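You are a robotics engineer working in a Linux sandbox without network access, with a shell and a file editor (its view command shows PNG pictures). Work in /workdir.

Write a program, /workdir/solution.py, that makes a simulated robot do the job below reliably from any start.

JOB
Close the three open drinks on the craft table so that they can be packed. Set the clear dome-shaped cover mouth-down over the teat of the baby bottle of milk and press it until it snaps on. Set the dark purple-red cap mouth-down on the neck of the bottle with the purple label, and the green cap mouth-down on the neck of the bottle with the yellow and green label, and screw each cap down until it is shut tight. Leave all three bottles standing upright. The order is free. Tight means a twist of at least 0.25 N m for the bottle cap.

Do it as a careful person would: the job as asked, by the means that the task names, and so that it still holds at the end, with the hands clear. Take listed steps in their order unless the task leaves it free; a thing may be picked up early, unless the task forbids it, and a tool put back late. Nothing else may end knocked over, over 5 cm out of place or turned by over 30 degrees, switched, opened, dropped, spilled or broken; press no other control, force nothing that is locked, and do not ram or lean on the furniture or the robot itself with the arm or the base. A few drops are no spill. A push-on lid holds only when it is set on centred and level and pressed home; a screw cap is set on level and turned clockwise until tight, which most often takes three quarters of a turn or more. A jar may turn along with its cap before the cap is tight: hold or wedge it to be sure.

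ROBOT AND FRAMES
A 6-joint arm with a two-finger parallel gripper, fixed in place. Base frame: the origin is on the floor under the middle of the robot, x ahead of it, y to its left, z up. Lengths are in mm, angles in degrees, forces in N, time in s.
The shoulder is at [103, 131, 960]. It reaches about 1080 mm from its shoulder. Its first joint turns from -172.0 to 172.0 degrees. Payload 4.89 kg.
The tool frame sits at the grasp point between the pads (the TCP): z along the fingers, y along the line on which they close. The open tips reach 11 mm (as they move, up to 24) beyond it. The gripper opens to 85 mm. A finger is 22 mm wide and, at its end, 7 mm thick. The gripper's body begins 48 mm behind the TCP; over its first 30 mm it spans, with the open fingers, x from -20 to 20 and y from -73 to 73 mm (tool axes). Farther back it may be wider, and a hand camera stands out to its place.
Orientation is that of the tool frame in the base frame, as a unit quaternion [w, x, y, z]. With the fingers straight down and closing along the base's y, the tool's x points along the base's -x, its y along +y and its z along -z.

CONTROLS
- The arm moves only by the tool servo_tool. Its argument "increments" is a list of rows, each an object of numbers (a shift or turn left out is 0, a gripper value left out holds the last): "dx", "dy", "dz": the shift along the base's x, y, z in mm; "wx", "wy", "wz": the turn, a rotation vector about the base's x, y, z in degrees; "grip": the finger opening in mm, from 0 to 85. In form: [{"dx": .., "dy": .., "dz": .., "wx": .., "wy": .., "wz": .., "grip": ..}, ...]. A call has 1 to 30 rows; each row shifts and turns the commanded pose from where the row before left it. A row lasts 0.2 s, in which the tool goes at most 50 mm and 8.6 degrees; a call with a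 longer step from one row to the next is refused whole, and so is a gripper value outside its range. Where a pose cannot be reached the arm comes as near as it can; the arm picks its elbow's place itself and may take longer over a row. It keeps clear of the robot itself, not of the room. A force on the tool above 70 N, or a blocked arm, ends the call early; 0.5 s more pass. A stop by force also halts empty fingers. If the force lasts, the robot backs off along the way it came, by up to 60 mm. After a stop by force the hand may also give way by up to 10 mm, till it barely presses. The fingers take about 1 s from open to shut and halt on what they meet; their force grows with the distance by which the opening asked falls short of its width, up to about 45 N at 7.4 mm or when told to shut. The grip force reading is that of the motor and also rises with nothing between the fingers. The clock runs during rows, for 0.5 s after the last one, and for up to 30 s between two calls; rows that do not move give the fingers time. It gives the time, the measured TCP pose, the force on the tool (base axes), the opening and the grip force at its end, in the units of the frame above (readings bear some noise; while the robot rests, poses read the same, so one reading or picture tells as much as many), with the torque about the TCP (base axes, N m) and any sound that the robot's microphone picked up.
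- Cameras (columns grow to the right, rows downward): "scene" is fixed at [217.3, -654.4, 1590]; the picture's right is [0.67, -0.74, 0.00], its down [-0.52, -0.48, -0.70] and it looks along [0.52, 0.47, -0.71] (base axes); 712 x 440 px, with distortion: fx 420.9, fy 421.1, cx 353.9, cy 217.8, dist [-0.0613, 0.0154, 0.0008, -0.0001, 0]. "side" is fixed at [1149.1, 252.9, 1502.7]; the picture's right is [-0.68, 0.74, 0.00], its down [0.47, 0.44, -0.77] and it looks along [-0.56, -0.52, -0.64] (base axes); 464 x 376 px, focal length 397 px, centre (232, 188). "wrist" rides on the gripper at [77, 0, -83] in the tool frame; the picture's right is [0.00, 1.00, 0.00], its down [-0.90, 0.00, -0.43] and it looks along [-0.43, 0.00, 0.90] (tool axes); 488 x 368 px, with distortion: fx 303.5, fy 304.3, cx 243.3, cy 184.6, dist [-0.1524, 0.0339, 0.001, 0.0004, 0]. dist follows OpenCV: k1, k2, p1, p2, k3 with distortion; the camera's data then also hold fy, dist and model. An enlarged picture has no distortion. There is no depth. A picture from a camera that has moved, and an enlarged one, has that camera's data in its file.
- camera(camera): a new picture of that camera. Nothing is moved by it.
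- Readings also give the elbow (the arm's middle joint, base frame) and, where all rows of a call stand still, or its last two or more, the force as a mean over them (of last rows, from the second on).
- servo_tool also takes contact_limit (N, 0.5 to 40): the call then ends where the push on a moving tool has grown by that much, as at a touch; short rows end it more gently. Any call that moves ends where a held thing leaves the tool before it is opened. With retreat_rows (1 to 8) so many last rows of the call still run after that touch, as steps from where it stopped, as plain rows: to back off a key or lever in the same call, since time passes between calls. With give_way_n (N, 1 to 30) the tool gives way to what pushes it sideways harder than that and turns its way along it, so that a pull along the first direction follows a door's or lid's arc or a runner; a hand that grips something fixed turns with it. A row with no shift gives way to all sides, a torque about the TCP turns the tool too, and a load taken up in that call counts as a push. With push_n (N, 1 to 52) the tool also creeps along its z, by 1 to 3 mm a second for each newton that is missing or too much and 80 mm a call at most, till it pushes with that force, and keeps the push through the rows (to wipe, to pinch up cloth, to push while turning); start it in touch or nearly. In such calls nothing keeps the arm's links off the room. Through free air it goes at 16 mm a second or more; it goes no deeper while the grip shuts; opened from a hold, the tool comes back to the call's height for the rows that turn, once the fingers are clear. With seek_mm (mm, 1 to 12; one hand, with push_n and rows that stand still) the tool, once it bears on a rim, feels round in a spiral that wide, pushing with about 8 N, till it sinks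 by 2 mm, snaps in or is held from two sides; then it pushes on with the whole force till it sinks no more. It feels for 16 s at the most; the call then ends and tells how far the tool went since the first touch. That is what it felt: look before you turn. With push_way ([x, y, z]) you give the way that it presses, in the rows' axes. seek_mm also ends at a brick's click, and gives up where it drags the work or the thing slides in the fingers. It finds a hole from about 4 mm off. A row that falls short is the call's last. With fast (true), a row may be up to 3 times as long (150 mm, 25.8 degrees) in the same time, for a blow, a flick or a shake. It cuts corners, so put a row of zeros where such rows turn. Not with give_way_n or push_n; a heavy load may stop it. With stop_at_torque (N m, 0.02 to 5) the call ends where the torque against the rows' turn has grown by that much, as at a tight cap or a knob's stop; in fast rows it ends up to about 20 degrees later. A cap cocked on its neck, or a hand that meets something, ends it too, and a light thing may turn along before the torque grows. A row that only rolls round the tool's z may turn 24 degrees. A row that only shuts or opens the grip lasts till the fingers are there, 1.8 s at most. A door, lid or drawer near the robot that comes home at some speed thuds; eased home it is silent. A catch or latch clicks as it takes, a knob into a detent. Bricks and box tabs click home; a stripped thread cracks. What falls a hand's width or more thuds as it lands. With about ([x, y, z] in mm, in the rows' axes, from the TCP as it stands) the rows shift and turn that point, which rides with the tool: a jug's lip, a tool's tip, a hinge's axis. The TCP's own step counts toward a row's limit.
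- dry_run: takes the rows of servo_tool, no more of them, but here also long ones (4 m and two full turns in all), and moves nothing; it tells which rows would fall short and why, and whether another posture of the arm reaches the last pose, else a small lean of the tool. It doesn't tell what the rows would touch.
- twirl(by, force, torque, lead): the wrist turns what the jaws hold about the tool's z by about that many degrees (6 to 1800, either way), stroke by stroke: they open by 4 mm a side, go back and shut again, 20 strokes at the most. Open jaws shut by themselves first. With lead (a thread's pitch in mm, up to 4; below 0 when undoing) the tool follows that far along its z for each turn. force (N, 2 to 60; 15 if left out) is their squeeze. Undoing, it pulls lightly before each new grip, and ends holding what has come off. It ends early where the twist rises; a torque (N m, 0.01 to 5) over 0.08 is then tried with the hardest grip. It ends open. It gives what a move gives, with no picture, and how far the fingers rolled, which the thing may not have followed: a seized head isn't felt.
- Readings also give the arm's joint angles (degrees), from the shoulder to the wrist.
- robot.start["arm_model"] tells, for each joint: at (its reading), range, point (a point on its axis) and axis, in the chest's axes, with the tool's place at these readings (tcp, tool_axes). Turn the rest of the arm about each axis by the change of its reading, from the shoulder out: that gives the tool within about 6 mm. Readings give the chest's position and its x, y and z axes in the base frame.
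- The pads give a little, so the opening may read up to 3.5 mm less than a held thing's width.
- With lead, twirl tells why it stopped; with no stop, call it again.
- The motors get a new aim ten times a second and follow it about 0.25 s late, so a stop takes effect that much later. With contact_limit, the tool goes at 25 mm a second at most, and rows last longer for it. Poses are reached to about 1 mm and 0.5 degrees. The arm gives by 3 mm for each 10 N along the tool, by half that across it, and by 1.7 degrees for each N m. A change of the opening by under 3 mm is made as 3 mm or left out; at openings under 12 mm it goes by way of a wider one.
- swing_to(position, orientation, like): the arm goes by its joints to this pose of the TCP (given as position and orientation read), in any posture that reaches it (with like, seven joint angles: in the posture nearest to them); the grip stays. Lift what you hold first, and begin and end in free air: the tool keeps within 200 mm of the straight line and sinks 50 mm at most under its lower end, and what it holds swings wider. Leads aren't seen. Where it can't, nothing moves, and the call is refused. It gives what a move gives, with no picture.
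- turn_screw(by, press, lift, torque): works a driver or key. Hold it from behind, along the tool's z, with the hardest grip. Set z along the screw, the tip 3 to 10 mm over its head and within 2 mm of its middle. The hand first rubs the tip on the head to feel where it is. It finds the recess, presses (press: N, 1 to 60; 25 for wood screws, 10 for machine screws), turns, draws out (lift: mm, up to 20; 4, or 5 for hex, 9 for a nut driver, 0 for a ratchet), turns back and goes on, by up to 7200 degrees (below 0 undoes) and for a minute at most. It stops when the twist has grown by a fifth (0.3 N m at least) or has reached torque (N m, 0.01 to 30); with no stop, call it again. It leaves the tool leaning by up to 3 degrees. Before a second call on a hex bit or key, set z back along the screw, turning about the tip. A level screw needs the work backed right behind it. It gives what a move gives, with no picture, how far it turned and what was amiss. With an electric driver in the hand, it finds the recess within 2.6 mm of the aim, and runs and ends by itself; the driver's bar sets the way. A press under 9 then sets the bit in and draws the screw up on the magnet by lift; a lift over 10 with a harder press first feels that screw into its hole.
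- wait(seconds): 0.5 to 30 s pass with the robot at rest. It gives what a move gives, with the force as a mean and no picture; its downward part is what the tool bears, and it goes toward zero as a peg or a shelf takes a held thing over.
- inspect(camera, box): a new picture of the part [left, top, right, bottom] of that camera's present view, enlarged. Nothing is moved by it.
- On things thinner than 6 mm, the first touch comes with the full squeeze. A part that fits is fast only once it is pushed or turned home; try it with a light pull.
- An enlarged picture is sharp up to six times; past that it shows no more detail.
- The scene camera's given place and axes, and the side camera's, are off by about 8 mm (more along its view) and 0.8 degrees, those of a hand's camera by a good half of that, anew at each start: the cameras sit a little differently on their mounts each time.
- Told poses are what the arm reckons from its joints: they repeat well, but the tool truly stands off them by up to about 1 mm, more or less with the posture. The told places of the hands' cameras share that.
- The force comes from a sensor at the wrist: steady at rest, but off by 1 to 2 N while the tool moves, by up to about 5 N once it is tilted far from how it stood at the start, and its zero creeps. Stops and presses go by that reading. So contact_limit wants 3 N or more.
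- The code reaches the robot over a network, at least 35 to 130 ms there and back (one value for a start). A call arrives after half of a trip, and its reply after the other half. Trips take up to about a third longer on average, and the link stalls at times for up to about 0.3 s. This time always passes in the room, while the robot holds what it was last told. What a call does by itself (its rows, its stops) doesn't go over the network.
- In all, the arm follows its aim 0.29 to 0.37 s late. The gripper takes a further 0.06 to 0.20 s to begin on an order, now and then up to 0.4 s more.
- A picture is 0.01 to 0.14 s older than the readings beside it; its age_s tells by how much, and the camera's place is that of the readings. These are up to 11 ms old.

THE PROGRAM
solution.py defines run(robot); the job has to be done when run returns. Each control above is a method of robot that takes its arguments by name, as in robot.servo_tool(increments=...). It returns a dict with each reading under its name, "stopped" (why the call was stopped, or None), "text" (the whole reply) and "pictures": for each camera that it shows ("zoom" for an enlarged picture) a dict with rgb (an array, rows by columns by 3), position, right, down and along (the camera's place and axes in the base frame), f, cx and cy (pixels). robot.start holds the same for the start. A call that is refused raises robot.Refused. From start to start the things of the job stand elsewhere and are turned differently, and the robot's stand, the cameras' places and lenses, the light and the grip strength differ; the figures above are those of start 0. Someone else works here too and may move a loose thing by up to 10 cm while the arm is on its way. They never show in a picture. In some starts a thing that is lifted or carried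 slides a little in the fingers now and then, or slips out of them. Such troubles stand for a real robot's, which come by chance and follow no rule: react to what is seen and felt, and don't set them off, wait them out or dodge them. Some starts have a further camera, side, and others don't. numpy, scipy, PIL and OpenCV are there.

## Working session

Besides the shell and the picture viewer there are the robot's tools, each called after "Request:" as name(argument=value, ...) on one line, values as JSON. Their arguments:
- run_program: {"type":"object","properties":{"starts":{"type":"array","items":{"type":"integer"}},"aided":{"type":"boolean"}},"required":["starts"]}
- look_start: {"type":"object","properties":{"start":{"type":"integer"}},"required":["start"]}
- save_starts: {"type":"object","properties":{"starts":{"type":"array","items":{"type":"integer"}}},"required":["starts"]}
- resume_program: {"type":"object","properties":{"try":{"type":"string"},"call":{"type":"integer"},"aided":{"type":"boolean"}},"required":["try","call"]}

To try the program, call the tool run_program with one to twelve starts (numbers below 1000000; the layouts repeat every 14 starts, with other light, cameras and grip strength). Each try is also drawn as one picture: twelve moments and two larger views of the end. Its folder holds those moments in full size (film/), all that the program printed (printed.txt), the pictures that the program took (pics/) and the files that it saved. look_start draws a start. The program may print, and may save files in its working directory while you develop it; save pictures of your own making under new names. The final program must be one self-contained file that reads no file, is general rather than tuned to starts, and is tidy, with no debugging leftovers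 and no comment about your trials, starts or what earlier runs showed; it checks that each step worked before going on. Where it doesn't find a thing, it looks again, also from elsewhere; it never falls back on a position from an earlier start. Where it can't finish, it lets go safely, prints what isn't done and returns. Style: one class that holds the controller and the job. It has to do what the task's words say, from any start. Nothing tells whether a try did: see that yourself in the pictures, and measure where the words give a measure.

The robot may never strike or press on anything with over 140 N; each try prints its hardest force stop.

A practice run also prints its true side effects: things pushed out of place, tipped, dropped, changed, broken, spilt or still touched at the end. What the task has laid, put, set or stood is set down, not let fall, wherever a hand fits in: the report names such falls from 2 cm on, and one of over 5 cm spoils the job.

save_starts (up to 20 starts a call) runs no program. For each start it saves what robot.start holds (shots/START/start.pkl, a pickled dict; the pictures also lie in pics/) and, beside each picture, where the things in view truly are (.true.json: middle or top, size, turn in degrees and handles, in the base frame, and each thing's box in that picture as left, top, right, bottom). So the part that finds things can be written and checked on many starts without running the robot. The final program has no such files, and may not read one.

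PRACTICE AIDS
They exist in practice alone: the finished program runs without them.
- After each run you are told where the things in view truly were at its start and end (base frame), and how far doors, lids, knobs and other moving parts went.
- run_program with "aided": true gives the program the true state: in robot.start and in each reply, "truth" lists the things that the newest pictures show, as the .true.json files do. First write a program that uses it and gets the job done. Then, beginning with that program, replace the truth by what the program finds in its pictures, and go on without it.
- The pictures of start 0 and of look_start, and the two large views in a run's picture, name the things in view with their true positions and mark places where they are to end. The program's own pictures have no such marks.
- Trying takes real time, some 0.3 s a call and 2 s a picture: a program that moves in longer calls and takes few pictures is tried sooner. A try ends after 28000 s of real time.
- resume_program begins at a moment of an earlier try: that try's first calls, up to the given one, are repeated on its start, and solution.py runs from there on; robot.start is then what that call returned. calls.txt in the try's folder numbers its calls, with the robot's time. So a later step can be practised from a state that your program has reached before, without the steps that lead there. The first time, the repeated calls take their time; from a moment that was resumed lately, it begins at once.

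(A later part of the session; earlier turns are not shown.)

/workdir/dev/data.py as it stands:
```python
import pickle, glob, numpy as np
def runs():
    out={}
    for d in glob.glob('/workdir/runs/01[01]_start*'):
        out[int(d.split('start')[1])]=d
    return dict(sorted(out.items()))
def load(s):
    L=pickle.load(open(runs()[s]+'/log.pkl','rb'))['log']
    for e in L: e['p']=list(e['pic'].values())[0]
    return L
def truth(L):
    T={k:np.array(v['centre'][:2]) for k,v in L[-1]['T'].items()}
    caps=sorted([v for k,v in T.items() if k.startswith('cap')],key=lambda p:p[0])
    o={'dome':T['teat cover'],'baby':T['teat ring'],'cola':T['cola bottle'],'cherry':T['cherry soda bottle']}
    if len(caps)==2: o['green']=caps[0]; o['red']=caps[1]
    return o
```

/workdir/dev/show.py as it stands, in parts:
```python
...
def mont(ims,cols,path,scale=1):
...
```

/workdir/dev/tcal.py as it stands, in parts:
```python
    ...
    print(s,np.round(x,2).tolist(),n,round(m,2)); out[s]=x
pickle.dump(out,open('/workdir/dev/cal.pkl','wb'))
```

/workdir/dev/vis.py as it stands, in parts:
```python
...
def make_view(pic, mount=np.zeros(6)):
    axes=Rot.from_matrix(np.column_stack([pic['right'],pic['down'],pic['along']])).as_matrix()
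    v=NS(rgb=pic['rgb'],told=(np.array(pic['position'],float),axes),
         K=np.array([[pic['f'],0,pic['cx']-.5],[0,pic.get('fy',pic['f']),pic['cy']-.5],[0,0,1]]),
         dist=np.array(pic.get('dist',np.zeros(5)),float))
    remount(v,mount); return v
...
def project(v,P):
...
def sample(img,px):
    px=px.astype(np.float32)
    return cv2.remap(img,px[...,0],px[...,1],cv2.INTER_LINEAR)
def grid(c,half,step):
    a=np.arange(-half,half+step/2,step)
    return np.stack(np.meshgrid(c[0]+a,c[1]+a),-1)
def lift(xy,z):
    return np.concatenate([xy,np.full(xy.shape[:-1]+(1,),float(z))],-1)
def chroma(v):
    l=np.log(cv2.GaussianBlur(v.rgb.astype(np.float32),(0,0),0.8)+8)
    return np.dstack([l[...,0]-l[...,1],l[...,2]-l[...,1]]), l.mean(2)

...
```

View /workdir/dev/v.png

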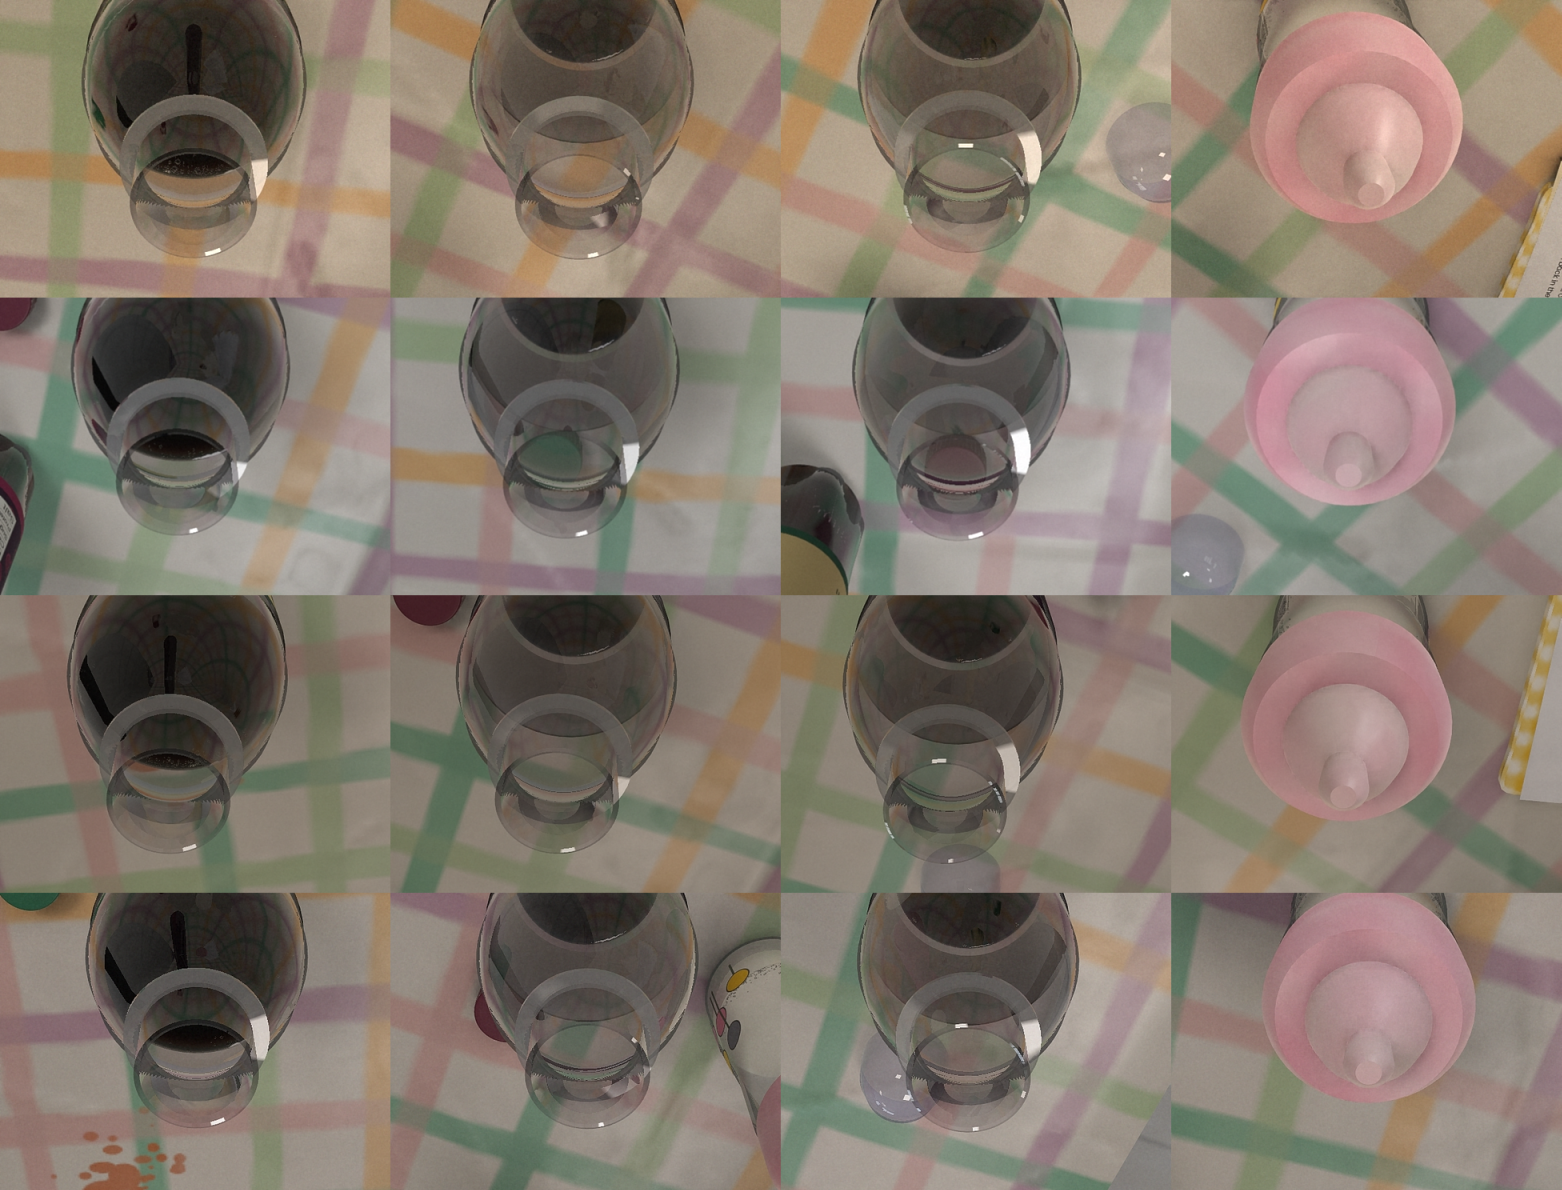

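```bash
cd /workdir; cat > dev/rings.py <<'E'
import sys,time; sys.path.insert(0,'/workdir/dev')
from data import *; from vis import *; from show import mont
from scipy.optimize import minimize
from scipy.ndimage import map_coordinates
cal=pickle.load(open('/workdir/dev/cal.pkl','rb'))
def lum(v): return cv2.GaussianBlur(np.log(v.rgb.astype(np.float32).mean(2)+10),(0,0),1.2)
def edge(v,img,c,r,z,ang,d=0.5):
    u=np.stack([np.cos(ang),np.sin(ang)],-1)
    f=lambda rr:map_coordinates(img,project(v,lift(c+rr*u,z))[:,::-1].T,order=1,mode='nearest')
    return np.tanh((f(r-d)-f(r+d))/0.08).mean()
D=[]
for s in runs():
    L=load(s); T=truth(L)
    for e in L:
        if e['tag'].endswith('bottle:zoom'):
            v=make_view(e['p'],cal[s]); c=T['cola' if 'cola' in e['tag'] else 'cherry']
            a0=np.arctan2(*(v.eye[:2]-c)[::-1]); D.append((s,v,lum(v),c.astype(float),a0))
R=np.arange(9,20,.2); Z=np.arange(935,968,.4)
ims=[]
for lo,hi in ((-80,80),(100,260)):
    M=np.zeros((len(Z),len(R)))
    for s,v,img,c,a0 in D[::4]:
        ang=a0+np.radians(np.linspace(lo,hi,40))
        M+=np.array([[edge(v,img,c,r,z,ang) for r in R] for z in Z])
    M/=len(D[::4])
    from scipy.ndimage import maximum_filter
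    for sg in(1,-1):
        pk=np.argwhere((maximum_filter(sg*M,9)==sg*M)&(sg*M>0.15))
        print(lo,sg,[(round(R[j],1),round(Z[i],1),round(M[i,j],2)) for i,j in pk])
E
python3 dev/rings.py 2>&1 | sed 's/np.float64//g'
cat > dev/prof.py <<'E'
import sys; sys.path.insert(0,'/workdir/dev')
from data import *; from vis import *; from show import mont
L=pickle.load(open('runs/006_start4/log.pkl','rb'))['log']
ims=[]
for i,c,z0,z1,hw in((1,[812,-8],855,935,40),(3,[693,-127],735,815,40),(6,[658,-278],740,980,60)):
    v=make_view(list(L[i]['pic'].values())[0]); c=np.array(c,float); d=c-v.eye[:2]; d/=np.linalg.norm(d); n=np.array([-d[1],d[0]])
    k=480/(z1-z0); a,z=np.meshgrid(np.arange(-hw,hw,1/k),np.arange(z1,z0,-1/k))
    im=sample(v.rgb[:,:,::-1],project(v,np.dstack([c[0]+a*n[0],c[1]+a*n[1],z]))).copy()
    st=10 if k>3 else 20
    for zz in range(750,z1,st):
        if zz>z0: y=int((z1-zz)*k); cv2.line(im,(0,y),(30,y),(0,255,0)); cv2.line(im,(int(hw*k)-10,y),(int(hw*k)+10,y),(0,255,0)); cv2.putText(im,str(zz-750),(0,y-2),0,.4,(0,0,0))
    for x in range(-30,31,10): cv2.line(im,(int((x+hw)*k),465),(int((x+hw)*k),480),(0,255,0))
    ims.append(im)
cv2.imwrite('dev/v.png',np.hstack([i[:480] for i in ims]))
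E
python3 dev/prof.py
```

```text
-80 1 [((10.2), (943.4), (0.17)), ((16.6), (943.4), (0.65)), ((9.6), (948.6), (0.17)), ((9.6), (958.6), (0.45))]
-80 -1 [((9.4), (935.0), (-0.59)), ((12.6), (943.8), (-0.64)), ((13.0), (961.4), (-0.2))]
100 1 [((12.6), (935.0), (0.25)), ((10.6), (938.6), (0.31)), ((11.4), (943.4), (0.5)), ((9.0), (951.8), (0.35))]
100 -1 [((14.2), (935.0), (-0.28)), ((11.6), (939.4), (-0.22)), ((9.0), (944.2), (-0.19)), ((16.6), (945.0), (-0.5)), ((10.0), (955.4), (-0.63)), ((13.4), (959.8), (-0.49)), ((12.4), (963.8), (-0.47))]
```

View /workdir/dev/v.png

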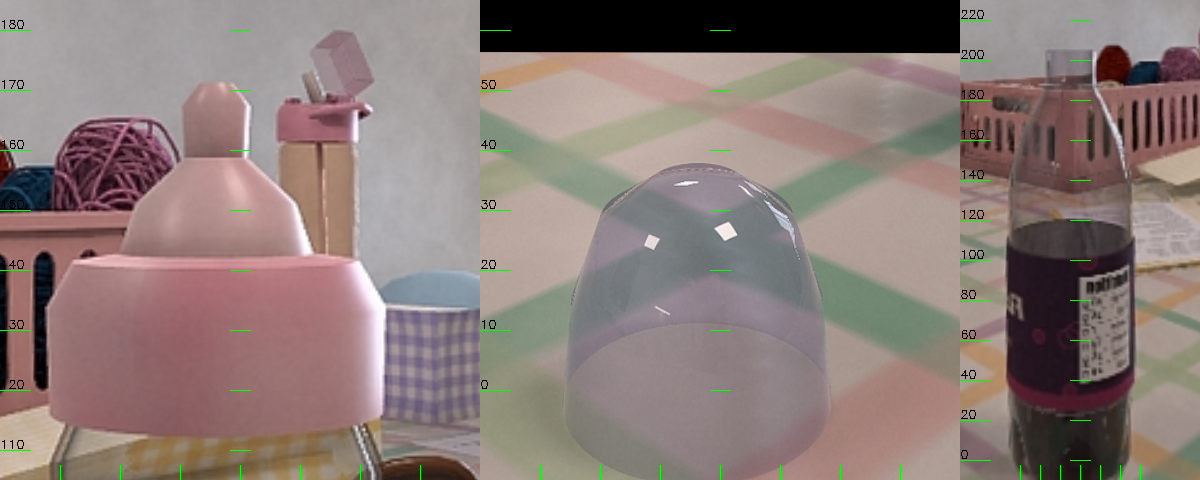

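```bash
cd /workdir; cat > dev/cols.py <<'E'
import sys; sys.path.insert(0,'/workdir/dev')
from data import *; from vis import *; from show import mont
cal=pickle.load(open('/workdir/dev/cal.pkl','rb'))
S={}
def feats(v):
    c,l=chroma(v); f=np.dstack([c,l]); m=np.median(f[:230].reshape(-1,3),0); return f,m
for s in runs():
    L=load(s); T=truth(L); ms=[]
    ref=np.median([feats(make_view(e['p']))[1] for e in L[:10]],0)
    for e in L:
        if 'zoom' in e['tag']: continue
        v=make_view(e['p'],cal[s]); f,m=feats(v); ms.append(m-ref); f=(f-[ref[0],ref[1],m[2]]).astype('f4')
        def add(k,P):
            px=project(v,P); ok=(px[:,0]>5)&(px[:,0]<483)&(px[:,1]>5)&(px[:,1]<225)
            if ok.all(): S.setdefault(k,[]).append(np.median(sample(f,px[None])[0],0))
        a=np.linspace(0,6.28,12); u=np.c_[np.cos(a),np.sin(a)]
        for k,r,z in(('green',9,760),('red',9,760),('dome',11,765),('baby',22,897)): add(k,lift(T[k]+r*u,z))
        for k in('cola','cherry','baby'):
            d=v.eye[:2]-T[k]
            if np.linalg.norm(d)<0.4*(v.eye[2]-800): continue
            a=np.arctan2(d[1],d[0])+np.linspace(-1,1,15)
            for z in range(10,150,10): add((k,z),lift(T[k]+31*np.c_[np.cos(a),np.sin(a)],750+z))
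    if s<4: print(s,ref.round(2),np.std(ms,0).round(3))
    if s==0:
        v=make_view(L[5]['p']); f,m=feats(v); X=(f-[ref[0],ref[1],m[2]])[:230].reshape(-1,3).astype('f4')
        _,lab,C=cv2.kmeans(X*np.float32([1,1,.3]),12,None,(3,30,1e-4),2,2); print(np.c_[C/[1,1,.3],np.bincount(lab.ravel())/len(X)].round(2).tolist())
for k,x in S.items():
    if isinstance(k,tuple) and k[0]=='baby' and k[1] not in(20,60,130): continue
    print(k,len(x),*[np.percentile(np.array(x)[:,i],[10,50,90]).round(2) for i in range(3)])
E
python3 dev/cols.py
```

```text
0 [ 0.09 -0.13  4.92] [0.009 0.008 0.054]
[[0.01, -0.01, 0.13, 0.38], [0.05, -0.01, -0.6, 0.02], [0.15, 0.1, -0.04, 0.08], [-0.09, -0.11, -0.01, 0.08], [0.3, 0.26, -1.18, 0.01], [0.16, -0.25, -0.07, 0.04], [0.1, -0.13, -0.01, 0.03], [-0.02, 0.02, -0.13, 0.16], [-0.24, -0.11, -0.17, 0.05], [-0.03, 0.01, -0.9, 0.04], [0.53, 0.24, -0.86, 0.01], [0.13, 0.01, 0.03, 0.1]]
1 [ 0.03 -0.04  4.94] [0.007 0.007 0.044]
2 [ 0.03 -0.06  4.98] [0.008 0.007 0.055]
3 [ 0.06 -0.1   4.89] [0.008 0.008 0.055]
red 231 [0.31 0.48 0.56] [0.12 0.19 0.22] [-0.87 -0.76 -0.56]
dome 125 [-0.01 -0.    0.01] [0.06 0.07 0.08] [-0.15 -0.02  0.04]
('cherry', 10) 103 [-0.02  0.02  0.08] [-0.06 -0.01  0.02] [-0.57 -0.44 -0.3 ]
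('cherry', 20) 99 [-0.    0.04  0.09] [-0.05 -0.02  0.02] [-0.86 -0.58 -0.41]
('cherry', 30) 94 [-0.01  0.04  0.1 ] [-0.06 -0.01  0.03] [-0.86 -0.6  -0.4 ]
('cherry', 40) 91 [0.12 0.23 0.32] [0.02 0.09 0.13] [-0.83 -0.69 -0.54]
('cherry', 50) 88 [0.28 0.46 0.6 ] [0.15 0.27 0.36] [-1.14 -1.02 -0.83]
('cherry', 60) 79 [0.03 0.25 0.34] [0.04 0.2  0.3 ] [-1.28 -1.08 -0.34]
('cherry', 70) 76 [0.02 0.23 0.32] [0.04 0.18 0.27] [-1.25 -1.08 -0.43]
('cherry', 80) 74 [0.06 0.11 0.19] [0.05 0.08 0.16] [-1.01 -0.68 -0.44]
('cherry', 90) 71 [0.11 0.2  0.28] [0.08 0.19 0.29] [-1.22 -1.06 -0.67]
('cherry', 100) 70 [0.16 0.27 0.31] [0.16 0.29 0.33] [-1.36 -1.23 -0.96]
('cherry', 110) 68 [0.09 0.18 0.25] [0.1  0.18 0.26] [-1.29 -1.14 -0.91]
green 167 [-0.61 -0.53 -0.38] [-0.22 -0.19 -0.14] [-0.79 -0.69 -0.56]
('cola', 10) 85 [-0.03  0.01  0.06] [-0.07 -0.02 -0.  ] [-0.61 -0.41 -0.28]
('cola', 20) 83 [-0.03  0.01  0.08] [-0.07 -0.04 -0.01] [-0.91 -0.69 -0.44]
('cola', 30) 81 [-0.08  0.01  0.06] [-0.08 -0.04 -0.01] [-0.91 -0.65 -0.39]
('cola', 40) 77 [-0.07 -0.    0.05] [-0.09 -0.04 -0.01] [-0.9  -0.65 -0.35]
('cola', 50) 73 [-0.06 -0.02  0.07] [-0.08 -0.05 -0.02] [-0.9  -0.67 -0.4 ]
('cola', 60) 69 [-0.09 -0.03  0.04] [-0.1  -0.06 -0.04] [-0.92 -0.71 -0.5 ]
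('cola', 70) 65 [-0.14 -0.05  0.  ] [-0.26 -0.23 -0.18] [-0.88 -0.69 -0.38]
('cola', 80) 64 [0.03 0.06 0.08] [-0.31 -0.28 -0.18] [-0.34 -0.23 -0.05]
('cola', 90) 60 [0.01 0.06 0.09] [-0.33 -0.3  -0.08] [-0.34 -0.24 -0.06]
('cola', 100) 58 [0.01 0.05 0.09] [-0.32 -0.29 -0.11] [-0.4  -0.28 -0.07]
('cola', 110) 54 [0.03 0.05 0.08] [-0.32 -0.28 -0.19] [-0.37 -0.3  -0.06]
('cola', 120) 49 [-0.13 -0.05 -0.  ] [-0.27 -0.25 -0.18] [-0.78 -0.65 -0.41]
('cola', 130) 42 [-0.07 -0.03  0.01] [-0.1  -0.05 -0.03] [-1.1  -0.82 -0.64]
('cola', 140) 38 [0.   0.02 0.04] [-0.04 -0.03 -0.01] [-1.02 -0.81 -0.64]
baby 58 [0.19 0.21 0.23] [0.08 0.09 0.09] [0.04 0.1  0.15]
('baby', 20) 75 [-0.    0.01  0.04] [-0.08 -0.04 -0.01] [-0.44 -0.32 -0.23]
('baby', 60) 59 [-0.01  0.    0.02] [-0.03 -0.03 -0.02] [-0.23 -0.03  0.07]
('baby', 130) 28 [0.18 0.19 0.22] [0.04 0.06 0.08] [-0.2  -0.14 -0.08]
('cherry', 120) 61 [0.02 0.04 0.07] [-0.02  0.01  0.03] [-0.8  -0.65 -0.55]
('cherry', 130) 55 [0.01 0.04 0.06] [-0.03 -0.01  0.01] [-0.71 -0.6  -0.52]
('cherry', 140) 50 [0.02 0.03 0.05] [-0.03 -0.01  0.01] [-0.75 -0.58 -0.47]
```

```bash
cd /workdir; cat >> dev/vis.py <<'E'

# ---- appearance
def colours(v,white,blur=0.8):
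    l=np.log(cv2.GaussianBlur(v.rgb.astype(np.float32),(0,0),blur)+8)
    m=l.mean(2)
    return l[...,0]-l[...,1]-white[0], l[...,2]-l[...,1]-white[1], m-np.median(m[v.clear])
def ramp(x,lo,hi): return np.clip((x-lo)/(hi-lo),0,1).astype(np.float32)
def box(x,y,z): return np.array(list(itertools.product(x,y,z)),float)
def tip(w): return float(np.interp(w,[0,31,46,60,85],[24.,23.7,21.8,18.8,11]))
def finger_boxes(w):
    t=tip(w); out=[]
    for s in(1,-1):
        out+=[box((-11,11),(s*w/2,s*(w/2+10)),(t-38,t)),
              box((-19,19),(s*(w/2-2),s*min(w/2+35,73)),(t-52,t-36)),
              box((-19,19),(s*10,s*min(w/2+44,73)),(-88,t-56))]
    return out
def clear_mask(v,pos,R,w):
    h,wd=v.rgb.shape[:2]; m=np.ones((h,wd),np.uint8)
    for b in finger_boxes(w):
        P=pos+R.apply(b); A=np.linspace(0,1,7)[:,None,None,None]
        P=(P[:,None]*A+P[None]*(1-A)).reshape(-1,3); px=project(v,P); px=px[abs(px).max(1)<3000]
        if len(px)>2: cv2.fillConvexPoly(m,cv2.convexHull(px.round().astype(np.int32)),0)
    k=int(v.K[0,0]/60)*2+1
    return cv2.erode(m,np.ones((k,k)))>0
def likeness(kind,a,b,l):
    if kind=='green': return ramp(-a,0.25,0.42)*ramp(-l,0.25,0.5)
    if kind=='red': return ramp(a,0.2,0.35)*ramp(-l,0.3,0.5)*ramp(b,0.0,0.1)*ramp(a-b,0.08,0.18)
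    if kind=='dome': return ramp(b-0.6*abs(a),0.01,0.055)*ramp(l,-0.4,-0.2)
    if kind=='baby': return ramp(a,0.12,0.19)*ramp(b,0.0,0.05)*ramp(l,-0.2,0.0)*ramp(a,0.5,0.35)
    if kind=='cola': return ramp(-b,0.13,0.23)*ramp(abs(a-0.04),0.14,0.08)*ramp(l,-0.02,-0.12)
    if kind=='cherry': return ramp(b,0.08,0.17)*ramp(-l,0.55,0.8)*ramp(a-b,0.3,0.15)
def disc(r0,r1,step):
    d=np.linalg.norm(grid((0,0),step*int(r1/step),step),axis=-1); k=((d>=r0)&(d<=r1)).astype(np.float32); return k/k.sum()
SPOT={'green':([9],13,25),'red':([9],13,25),'dome':([14],18,33),'baby':([140],24,38),'cola':([25,60,95],27,42),'cherry':([25,60,95],27,42)}
def votes(v,kind,G,step,table,white):
    a,b,l=colours(v,white); m=likeness(kind,a,b,l); hs,r,ro=SPOT[kind]
    def mean(img,h,k):
        top=sample(np.dstack([img*v.clear,v.clear]).astype(np.float32),project(v,lift(G,table+h)))
        t=cv2.filter2D(top,-1,k,borderType=cv2.BORDER_CONSTANT); return t[...,0]/np.maximum(t[...,1],1e-3),t[...,1]
    soda=kind in('cola','cherry')
    if soda: label=m; m=np.maximum(ramp(-l,0.25,0.45)*ramp(a,0.75,0.6),label)
    sc=0;seen=1
    for h in hs:
        i,s=mean(m,h,disc(0,r,step)); o,s2=mean(m,h,disc(ro,ro+12,step)); sc=sc+(i-o)/len(hs); seen=seen*ramp(s,0.6,0.95)
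    if soda: sc=sc*(0.25+0.75*ramp(mean(label,85,disc(0,30,step))[0],0.02,0.2))
    return sc,seen
def find(views,kind,c,half,table,white,step=4):
    G=grid(c,half,step); S=0;W=0
    for v in views:
        s,w=votes(v,kind,G,step,table,white); S=S+s*w; W=W+w
    S=S/np.maximum(W,1)*(W/(W+0.3))
    S[np.linalg.norm(G-[60,0],axis=-1)>1020]=0
    i=np.unravel_index(S.argmax(),S.shape); p=G[i]
    return p,S[i],S[np.linalg.norm(G-p,axis=-1)>60].max()
E
cat >> dev/data.py <<'E'
def view(e,cal):
    import vis
    v=vis.make_view(e['p'],cal); q=e['ori']
    v.R=vis.Rot.from_quat([q[1],q[2],q[3],q[0]]); v.pos=np.array(e['pos'])
    v.clear=vis.clear_mask(v,v.pos,v.R,e['width']); return v
def white(V):
    import vis
    return np.median([np.median(vis.chroma(v)[0][v.clear],0) for v in V],0)
E
cat > dev/tfind.py <<'E'
import sys,time; sys.path.insert(0,'/workdir/dev')
from data import *; from vis import *; from show import mont
cal=pickle.load(open('/workdir/dev/cal.pkl','rb'))
for s in runs():
    L=load(s); T=truth(L); V=[view(e,cal[s]) for e in L[:10]]; w=white(V); t=time.time()
    o=''
    for k in SPOT:
        p,a,b=find(V,k,(600,-330),560,750,w); o+=f' {k} {np.linalg.norm(p-T[k]):3.0f} {a:.2f}/{b:.2f}'
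    print(f'{s:2}',o,round(time.time()-t,1))
L=load(7); ims=[]
for e in L:
    if e['tag'] in('cap0:at','cap0:low','teat cover:at','teat cover:high','cola bottle:near'):
        v=view(e,cal[7]); im=v.rgb[:,:,::-1].copy(); im[~v.clear,2]=160; ims.append(im)
mont(ims[:4],4,'/workdir/dev/v.png',0.7)
E
python3 dev/tfind.py
```

```text
 0  green   1 0.87/0.02 red   3 0.93/0.36 dome   5 0.90/0.48 baby   7 0.62/0.13 cola   6 0.44/0.12 cherry   6 0.46/0.11 3.0
 1  green   2 0.60/0.01 red   2 0.85/0.08 dome   6 0.94/0.36 baby   8 0.61/0.07 cola   4 0.46/0.16 cherry   4 0.32/0.15 2.7
 2  green   3 0.89/0.06 red   2 0.87/0.12 dome   4 0.93/0.41 baby   4 0.63/0.07 cola  16 0.28/0.17 cherry   6 0.46/0.13 2.6
 3  green   2 0.91/0.02 red   1 0.89/0.39 dome   4 0.50/0.39 baby   6 0.49/0.07 cola   4 0.53/0.14 cherry   6 0.50/0.15 2.5
 5  green   1 0.93/0.01 red   2 0.92/0.34 dome   5 0.76/0.34 baby   5 0.50/0.04 cola   6 0.63/0.15 cherry  11 0.53/0.11 2.5
 6  green   1 0.92/0.01 red   3 0.95/0.19 dome   1 0.81/0.26 baby  11 0.59/0.10 cola   6 0.45/0.15 cherry   4 0.56/0.11 2.5
 7  green   1 0.92/0.02 red   2 0.93/0.16 dome   4 0.84/0.36 baby   7 0.68/0.05 cola   8 0.31/0.16 cherry   3 0.46/0.10 2.4
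 8  green   1 0.90/0.02 red   3 0.85/0.27 dome   4 0.94/0.33 baby   8 0.70/0.06 cola   7 0.32/0.14 cherry  11 0.56/0.12 2.5
 9  green   2 0.91/0.05 red   2 0.91/0.13 dome   8 0.80/0.35 baby   1 0.54/0.09 cola   8 0.52/0.15 cherry   5 0.45/0.10 2.7
10  green   1 0.90/0.09 red   3 0.88/0.33 dome   4 0.94/0.32 baby  10 0.57/0.09 cola   7 0.41/0.15 cherry  10 0.59/0.08 2.7
11  green   1 0.93/0.03 red   3 0.84/0.15 dome   1 0.57/0.33 baby   4 0.51/0.04 cola   9 0.36/0.16 cherry   7 0.46/0.08 2.6
12  green   2 0.89/0.06 red   2 0.93/0.11 dome   4 0.83/0.49 baby   7 0.60/0.09 cola  10 0.44/0.15 cherry   6 0.39/0.23 2.7
13  green   1 0.94/0.06 red   2 0.80/0.13 dome   4 0.46/0.34 baby   2 0.47/0.11 cola   7 0.40/0.17 cherry   8 0.42/0.08 2.6
18  green   2 0.92/0.02 red   2 0.89/0.12 dome   3 0.86/0.45 baby  10 0.55/0.06 cola   6 0.57/0.17 cherry  10 0.41/0.16 2.6
```

View /workdir/dev/v.png

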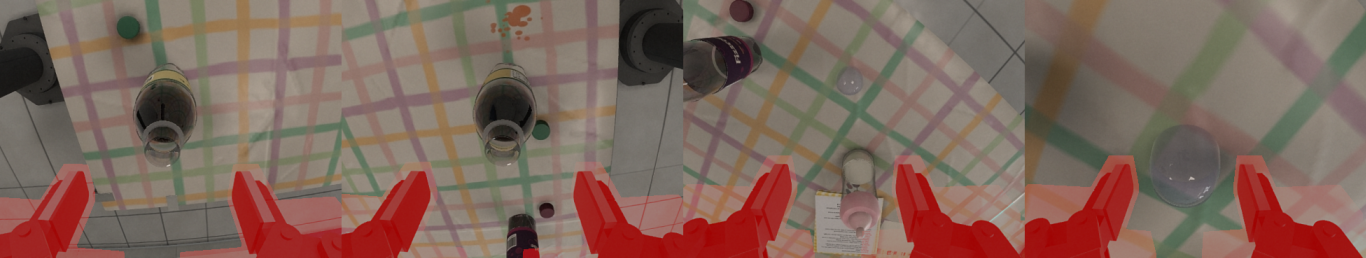

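```bash
cd /workdir; cat >> dev/vis.py <<'E'

# ---- outline fit
from scipy.ndimage import map_coordinates
CAP=[(16.0,0),(16.0,15.5),(14.6,17)]
DOME=[(23.5,0),(22.5,14),(17.5,30),(9,37.5),(2,39)]
RING=[(28,120),(28,139),(23.5,147)]
EDGES={'green':[(CAP,1,0,180)],'red':[(CAP,1,0,180)],'dome':[(DOME,1,0,180)],'baby':[(RING,1,0,150)]}
EDGES['cola']=EDGES['cherry']=[([(16.6,193.5),(16.6,195)],1,0,70),([(12.6,194.5)],-1,0,60),([(12.9,212)],-1,180,80)]
def contrast(kind,a,b,l):
    return {'green':lambda:(-a-0.5*l)/0.3,'red':lambda:(a-0.5*l)/0.3,'dome':lambda:(b-0.5*a)/0.04,'baby':lambda:(a+0.5*b+0.3*l)/0.08}.get(kind,lambda:l/0.1)()
def at(img,px): return map_coordinates(img,[px[...,1],px[...,0]],order=1,cval=0)
def fit(v,kind,base,white,frame=np.eye(3),span=10,free=np.eye(3)[:2],edges=None,dbg=None):
    edges=edges or EDGES[kind]; base=np.array(base,float)
    mid=base+frame[:,2]*edges[0][0][-1][1]
    k=v.K[0,0]/((mid-v.eye)@v.axes[:,2])
    F=contrast(kind,*colours(v,white,max(0.7,0.3*k))); clear=v.clear.astype(np.float32)
    near=project(v,[base,mid]); near=np.arctan2(*(near[0]-near[1])[::-1])
    t=np.linspace(0,2*np.pi,120,endpoint=False); rim=np.c_[np.cos(t),np.sin(t),0*t]
    parts=[]
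    for prof,sign,c,half in edges:
        a=near+np.radians(c+np.arange(-half+2,half,4.))
        parts.append((np.vstack([r*rim+[0,0,h] for r,h in prof])@frame.T,np.c_[np.cos(a),np.sin(a)],np.full(len(a),sign)))
    N=np.vstack([p[1] for p in parts]); S=np.concatenate([p[2] for p in parts])
    def contour(b):
        out=[]
        for P,n,_ in parts:
            px=project(v,b+P); out.append(px[(px@n.T).argmax(0)])
        return np.vstack(out)
    d=max(1.2,0.6*k)
    def step(px,d):
        n=N.reshape((len(N),)+(1,)*(px.ndim-2)+(2,)); s=S.reshape(n.shape[:-1])
        return s*(at(F,px-d*n)-at(F,px+d*n))*(np.minimum(at(clear,px-d*n),at(clear,px+d*n))>0.99)
    C=contour(base); J=np.stack([contour(base+3*f)-contour(base-3*f) for f in free[:2]],-1)/6
    g=grid((0,0),span,0.7).reshape(-1,2)
    sc=np.tanh(step(C[:,None]+np.einsum('nij,gj->ngi',J,g),1.5*d)).mean(0)
    x=np.zeros(len(free)); x[:2]=g[sc.argmax()]
    T=N[:,::-1]*[1,-1]
    for reach in(2.0,1.0):
        C=contour(base+x@free); s=np.linspace(-1,1,41)*max(reach*k,2)
        P=C[:,None]+s[None,:,None]*N[:,None]
        E=np.mean([step(P+o*k*T[:,None],d) for o in(-0.6,0,0.6)],0)
        i=E.argmax(1); pk=E.max(1); seen=at(clear,C+(1.2*k+d)*N)*at(clear,C-(1.2*k+d)*N)>0.99
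        good=seen&(pk>0.35)&(i>0)&(i<40)
        if good.sum()<12: return base,0.,good.sum()
        w=np.clip(E-0.7*pk[:,None],0,None)*(abs(s[None]-s[i][:,None])<1.5*d); off=(w*s).sum(1)/np.maximum(w.sum(1),1e-9)
        want=(C*N).sum(1)+off
        f=least_squares(lambda x:(((contour(base+x@free)*N).sum(1)-want)/k)[good],x,loss='cauchy',f_scale=0.25,diff_step=None); x=f.x
    if dbg is not None: dbg.append((contour(base+x@free),C+off[:,None]*N,good,-f.fun))
    return base+x@free,(abs(f.fun)<max(0.4,0.8/k)).sum()/max(seen.sum(),len(N)*0.4),good.sum()
E
cat > dev/tfit.py <<'E'
import sys,time; sys.path.insert(0,'/workdir/dev')
from data import *; from vis import *; from show import mont
import vis
cal=pickle.load(open('/workdir/dev/cal.pkl','rb'))
rng=np.random.default_rng(0); RES={}; Q={}; D={}
for s in runs():
    L=load(s); T=truth(L); V=[view(e,cal[s]) for e in L[:10]]; w=white(V); t=time.time(); P={}
    for e in L[10:]:
        n,tag=e['tag'].split(':'); k={'cola bottle':'cola','cherry soda bottle':'cherry','teat ring':'baby','teat cover':'dome'}.get(n)
        if k is None: k='green' if np.linalg.norm(T['green']-e['pos'][:2])<50 else 'red'
        v=view(e,cal[s]); dbg=[]
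        p,q,m=fit(v,k,np.r_[T[k]+rng.uniform(-7,7,2),750],w,dbg=dbg)
        P.setdefault((k,tag),[]).append((p[:2],v)); Q.setdefault((k,tag),[]).append(q)
        if dbg:
            r=np.full(len(dbg[0][2]),np.nan); r[dbg[0][2]]=dbg[0][3]; RES.setdefault((k,tag),[]).append(r)
    for (k,tag),x in P.items():
        tl=lambda d,v:v.R.inv().apply(np.r_[d,0])[:2]
        if len(x)==2: D.setdefault((k,tag),[]).append(np.r_[tl((x[0][0]-x[1][0])/2,x[0][1]),(x[0][0]+x[1][0])/2-T[k]])
        elif tag!='low' and (k,'low') in P: D.setdefault((k,tag),[]).append(np.r_[tl(x[0][0]-P[k,'low'][0][0],x[0][1]),x[0][0]-T[k]])
np.set_printoptions(suppress=True,linewidth=200)
for k in sorted(Q):
    d=np.array(D.get(k,[[0]*4])); print(k,'q',np.percentile(Q[k],[0,50]).round(2),'mean',d.mean(0).round(2),'sd',d.std(0).round(2),'max',abs(d).max(0).round(1))
    if k[1] in('zoom','at'): print('     ',np.nanmedian(RES[k],0)[::4].round(2))
E
python3 dev/tfit.py 2>&1 | grep -v -i warn
```

```text
('baby', 'near') q [0.43 0.55] mean [1.28 0.01 0.08 0.04] sd [0.24 0.52 0.71 0.74] max [1.7 1.  1.3 1.4]
('baby', 'zoom') q [0.33 0.45] mean [ 1.24  0.21  0.1  -0.08] sd [0.25 0.38 0.71 0.79] max [1.6 0.8 1.7 1.6]
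      [ 0.24  0.18  0.16  0.12  0.59  0.42  0.18  0.05 -0.1  -0.14 -0.11 -0.04  0.13  0.08  0.53  0.36  0.25  0.08  0.15]
('cherry', 'near') q [0.75 0.87] mean [-0.1  -0.01 -0.01  0.21] sd [0.24 0.38 0.58 0.53] max [0.4 0.9 1.1 1.1]
('cherry', 'zoom') q [0.75 0.88] mean [-0.14  0.01 -0.01  0.22] sd [0.25 0.38 0.59 0.54] max [0.5 0.9 1.1 1.1]
      [ 0.07  0.14  0.01 -0.05 -0.07 -0.08 -0.    0.08  0.16  0.3   0.13  0.01 -0.07 -0.1  -0.01  0.06  0.02 -0.05 -0.06  0.07  0.18  0.1   0.06  0.   -0.14 -0.13 -0.1 ]
('cola', 'near') q [0.7  0.91] mean [-0.06  0.03  0.06  0.18] sd [0.28 0.42 0.62 0.56] max [0.6 0.8 1.2 1.2]
('cola', 'zoom') q [0.8  0.95] mean [-0.11  0.04  0.06  0.17] sd [0.27 0.44 0.63 0.56] max [0.6 0.9 1.2 1.2]
      [ 0.07  0.13  0.09  0.09  0.05  0.05  0.08  0.1   0.08  0.02 -0.06 -0.16 -0.25 -0.25 -0.17 -0.1  -0.01 -0.06 -0.04  0.04  0.14 -0.02  0.04  0.05 -0.09 -0.14 -0.08]
('dome', 'at') q [0.62 0.74] mean [ 0.03  0.04  0.61 -0.03] sd [0.26 0.15 0.83 0.66] max [0.6 0.4 1.9 1.4]
      [ 0.48  0.59  0.56  0.34  0.16  0.17 -0.09 -0.    0.03  0.15  0.17  0.12  0.13  0.11  0.13  0.02  0.06 -0.05 -0.13  0.22  0.38  0.55  0.57]
('dome', 'high') q [0.58 0.76] mean [ 0.01 -0.04  0.59 -0.07] sd [0.44 0.52 0.95 0.78] max [1.  1.2 2.2 1.4]
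('dome', 'low') q [0.73 0.93] mean [0. 0. 0. 0.] sd [0. 0. 0. 0.] max [0 0 0 0]
('green', 'at') q [0.68 0.9 ] mean [ 0.01 -0.11  0.09 -0.28] sd [0.19 0.23 0.6  0.74] max [0.4 0.5 1.5 1.5]
      [-0.05 -0.1  -0.23 -0.29 -0.33 -0.34 -0.21 -0.06 -0.17 -0.17 -0.12 -0.05 -0.07 -0.11 -0.13 -0.1  -0.08 -0.29 -0.31 -0.28 -0.22 -0.18 -0.09]
('green', 'high') q [0.49 0.57] mean [-0.35  0.01  0.46 -0.46] sd [0.71 0.29 0.65 0.84] max [1.6 0.5 1.8 1.7]
('green', 'low') q [0.47 0.67] mean [0. 0. 0. 0.] sd [0. 0. 0. 0.] max [0 0 0 0]
('red', 'at') q [0.46 0.89] mean [-0.05 -0.01  0.47  0.01] sd [0.3  0.15 0.86 0.79] max [0.6 0.4 1.6 1.4]
      [-0.14 -0.14 -0.19 -0.28 -0.3  -0.31 -0.13 -0.11 -0.14 -0.1  -0.1  -0.06 -0.09 -0.13 -0.2  -0.16 -0.17 -0.39 -0.45 -0.35 -0.25 -0.18 -0.13]
('red', 'high') q [0.49 0.55] mean [-0.57  0.12  1.02 -0.23] sd [0.58 0.57 0.94 0.73] max [1.9 1.  2.2 1.4]
('red', 'low') q [0.47 0.59] mean [0. 0. 0. 0.] sd [0. 0. 0. 0.] max [0 0 0 0]
```

```bash
cd /workdir; cat > dev/tprof.py <<'E'
import sys,time; sys.path.insert(0,'/workdir/dev')
from data import *; from vis import *
import vis
cal=pickle.load(open('/workdir/dev/cal.pkl','rb'))
O={}
for s in runs():
    L=load(s); T=truth(L); V=[view(e,cal[s]) for e in L[:10]]; w=white(V)
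    for e in L[10:]:
        n,tag=e['tag'].split(':'); k={'cola bottle':'cola','cherry soda bottle':'cherry','teat ring':'baby','teat cover':'dome'}.get(n)
        if k is None: k='green' if np.linalg.norm(T['green']-e['pos'][:2])<50 else 'red'
        if k in('cola','cherry') or tag in('high','near'): continue
        v=view(e,cal[s]); dbg=[]
        p,q,m=fit(v,k,np.r_[T[k],750],w,dbg=dbg)
        C,Ept,good,_=dbg[0]; 
        base=p; mid=base+[0,0,EDGES[k][0][0][-1][1]]; near=project(v,[base,mid]); near=np.arctan2(*(near[0]-near[1])[::-1]); half=EDGES[k][0][3]
        a=near+np.radians(np.arange(-half+2,half,4.)); N=np.c_[np.cos(a),np.sin(a)]
        O.setdefault('cap' if k in('green','red') else k,{}).setdefault((s,k),[]).append((v,Ept[good],N[good],p,v.K[0,0]/((mid-v.eye)@v.axes[:,2])))
t=np.linspace(0,2*np.pi,120,endpoint=False); rim=np.c_[np.cos(t),np.sin(t),0*t]
for name,prof in(('cap',CAP),('dome',DOME),('baby',RING)):
    objs=list(O[name].values()); p0=np.array(prof,float).ravel()
    def res(x):
        pr=x[:len(p0)].reshape(-1,2); P=np.vstack([r*rim+[0,0,h] for r,h in pr]); out=[(x[:len(p0)]-p0)*0.3]
        for i,vs in enumerate(objs):
            d=x[len(p0)+2*i:][:2]
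            for v,E,N,p,k in vs:
                px=project(v,P+np.r_[np.mean([u[3][:2] for u in vs],0)+d,750]); out.append(((px@N.T).max(0)-(E*N).sum(1))/k)
        return np.concatenate(out)
    f=least_squares(res,np.r_[p0,np.zeros(2*len(objs))],loss='soft_l1',f_scale=0.2,max_nfev=25)
    print(name,f.x[:len(p0)].reshape(-1,2).round(2).tolist(),np.median(abs(f.fun)))
E
python3 dev/tprof.py
```

```text
cap [[15.65, 0.53], [15.6, 15.84], [15.15, 16.78]] 0.0838721169754037
dome [[23.34, 0.31], [22.08, 16.12], [16.8, 32.06], [9.0, 37.5], [2.0, 39.0]] 0.11129617199431742
baby [[28.89, 118.58], [29.19, 136.67], [23.5, 147.0]] 0.17629845801567523
```

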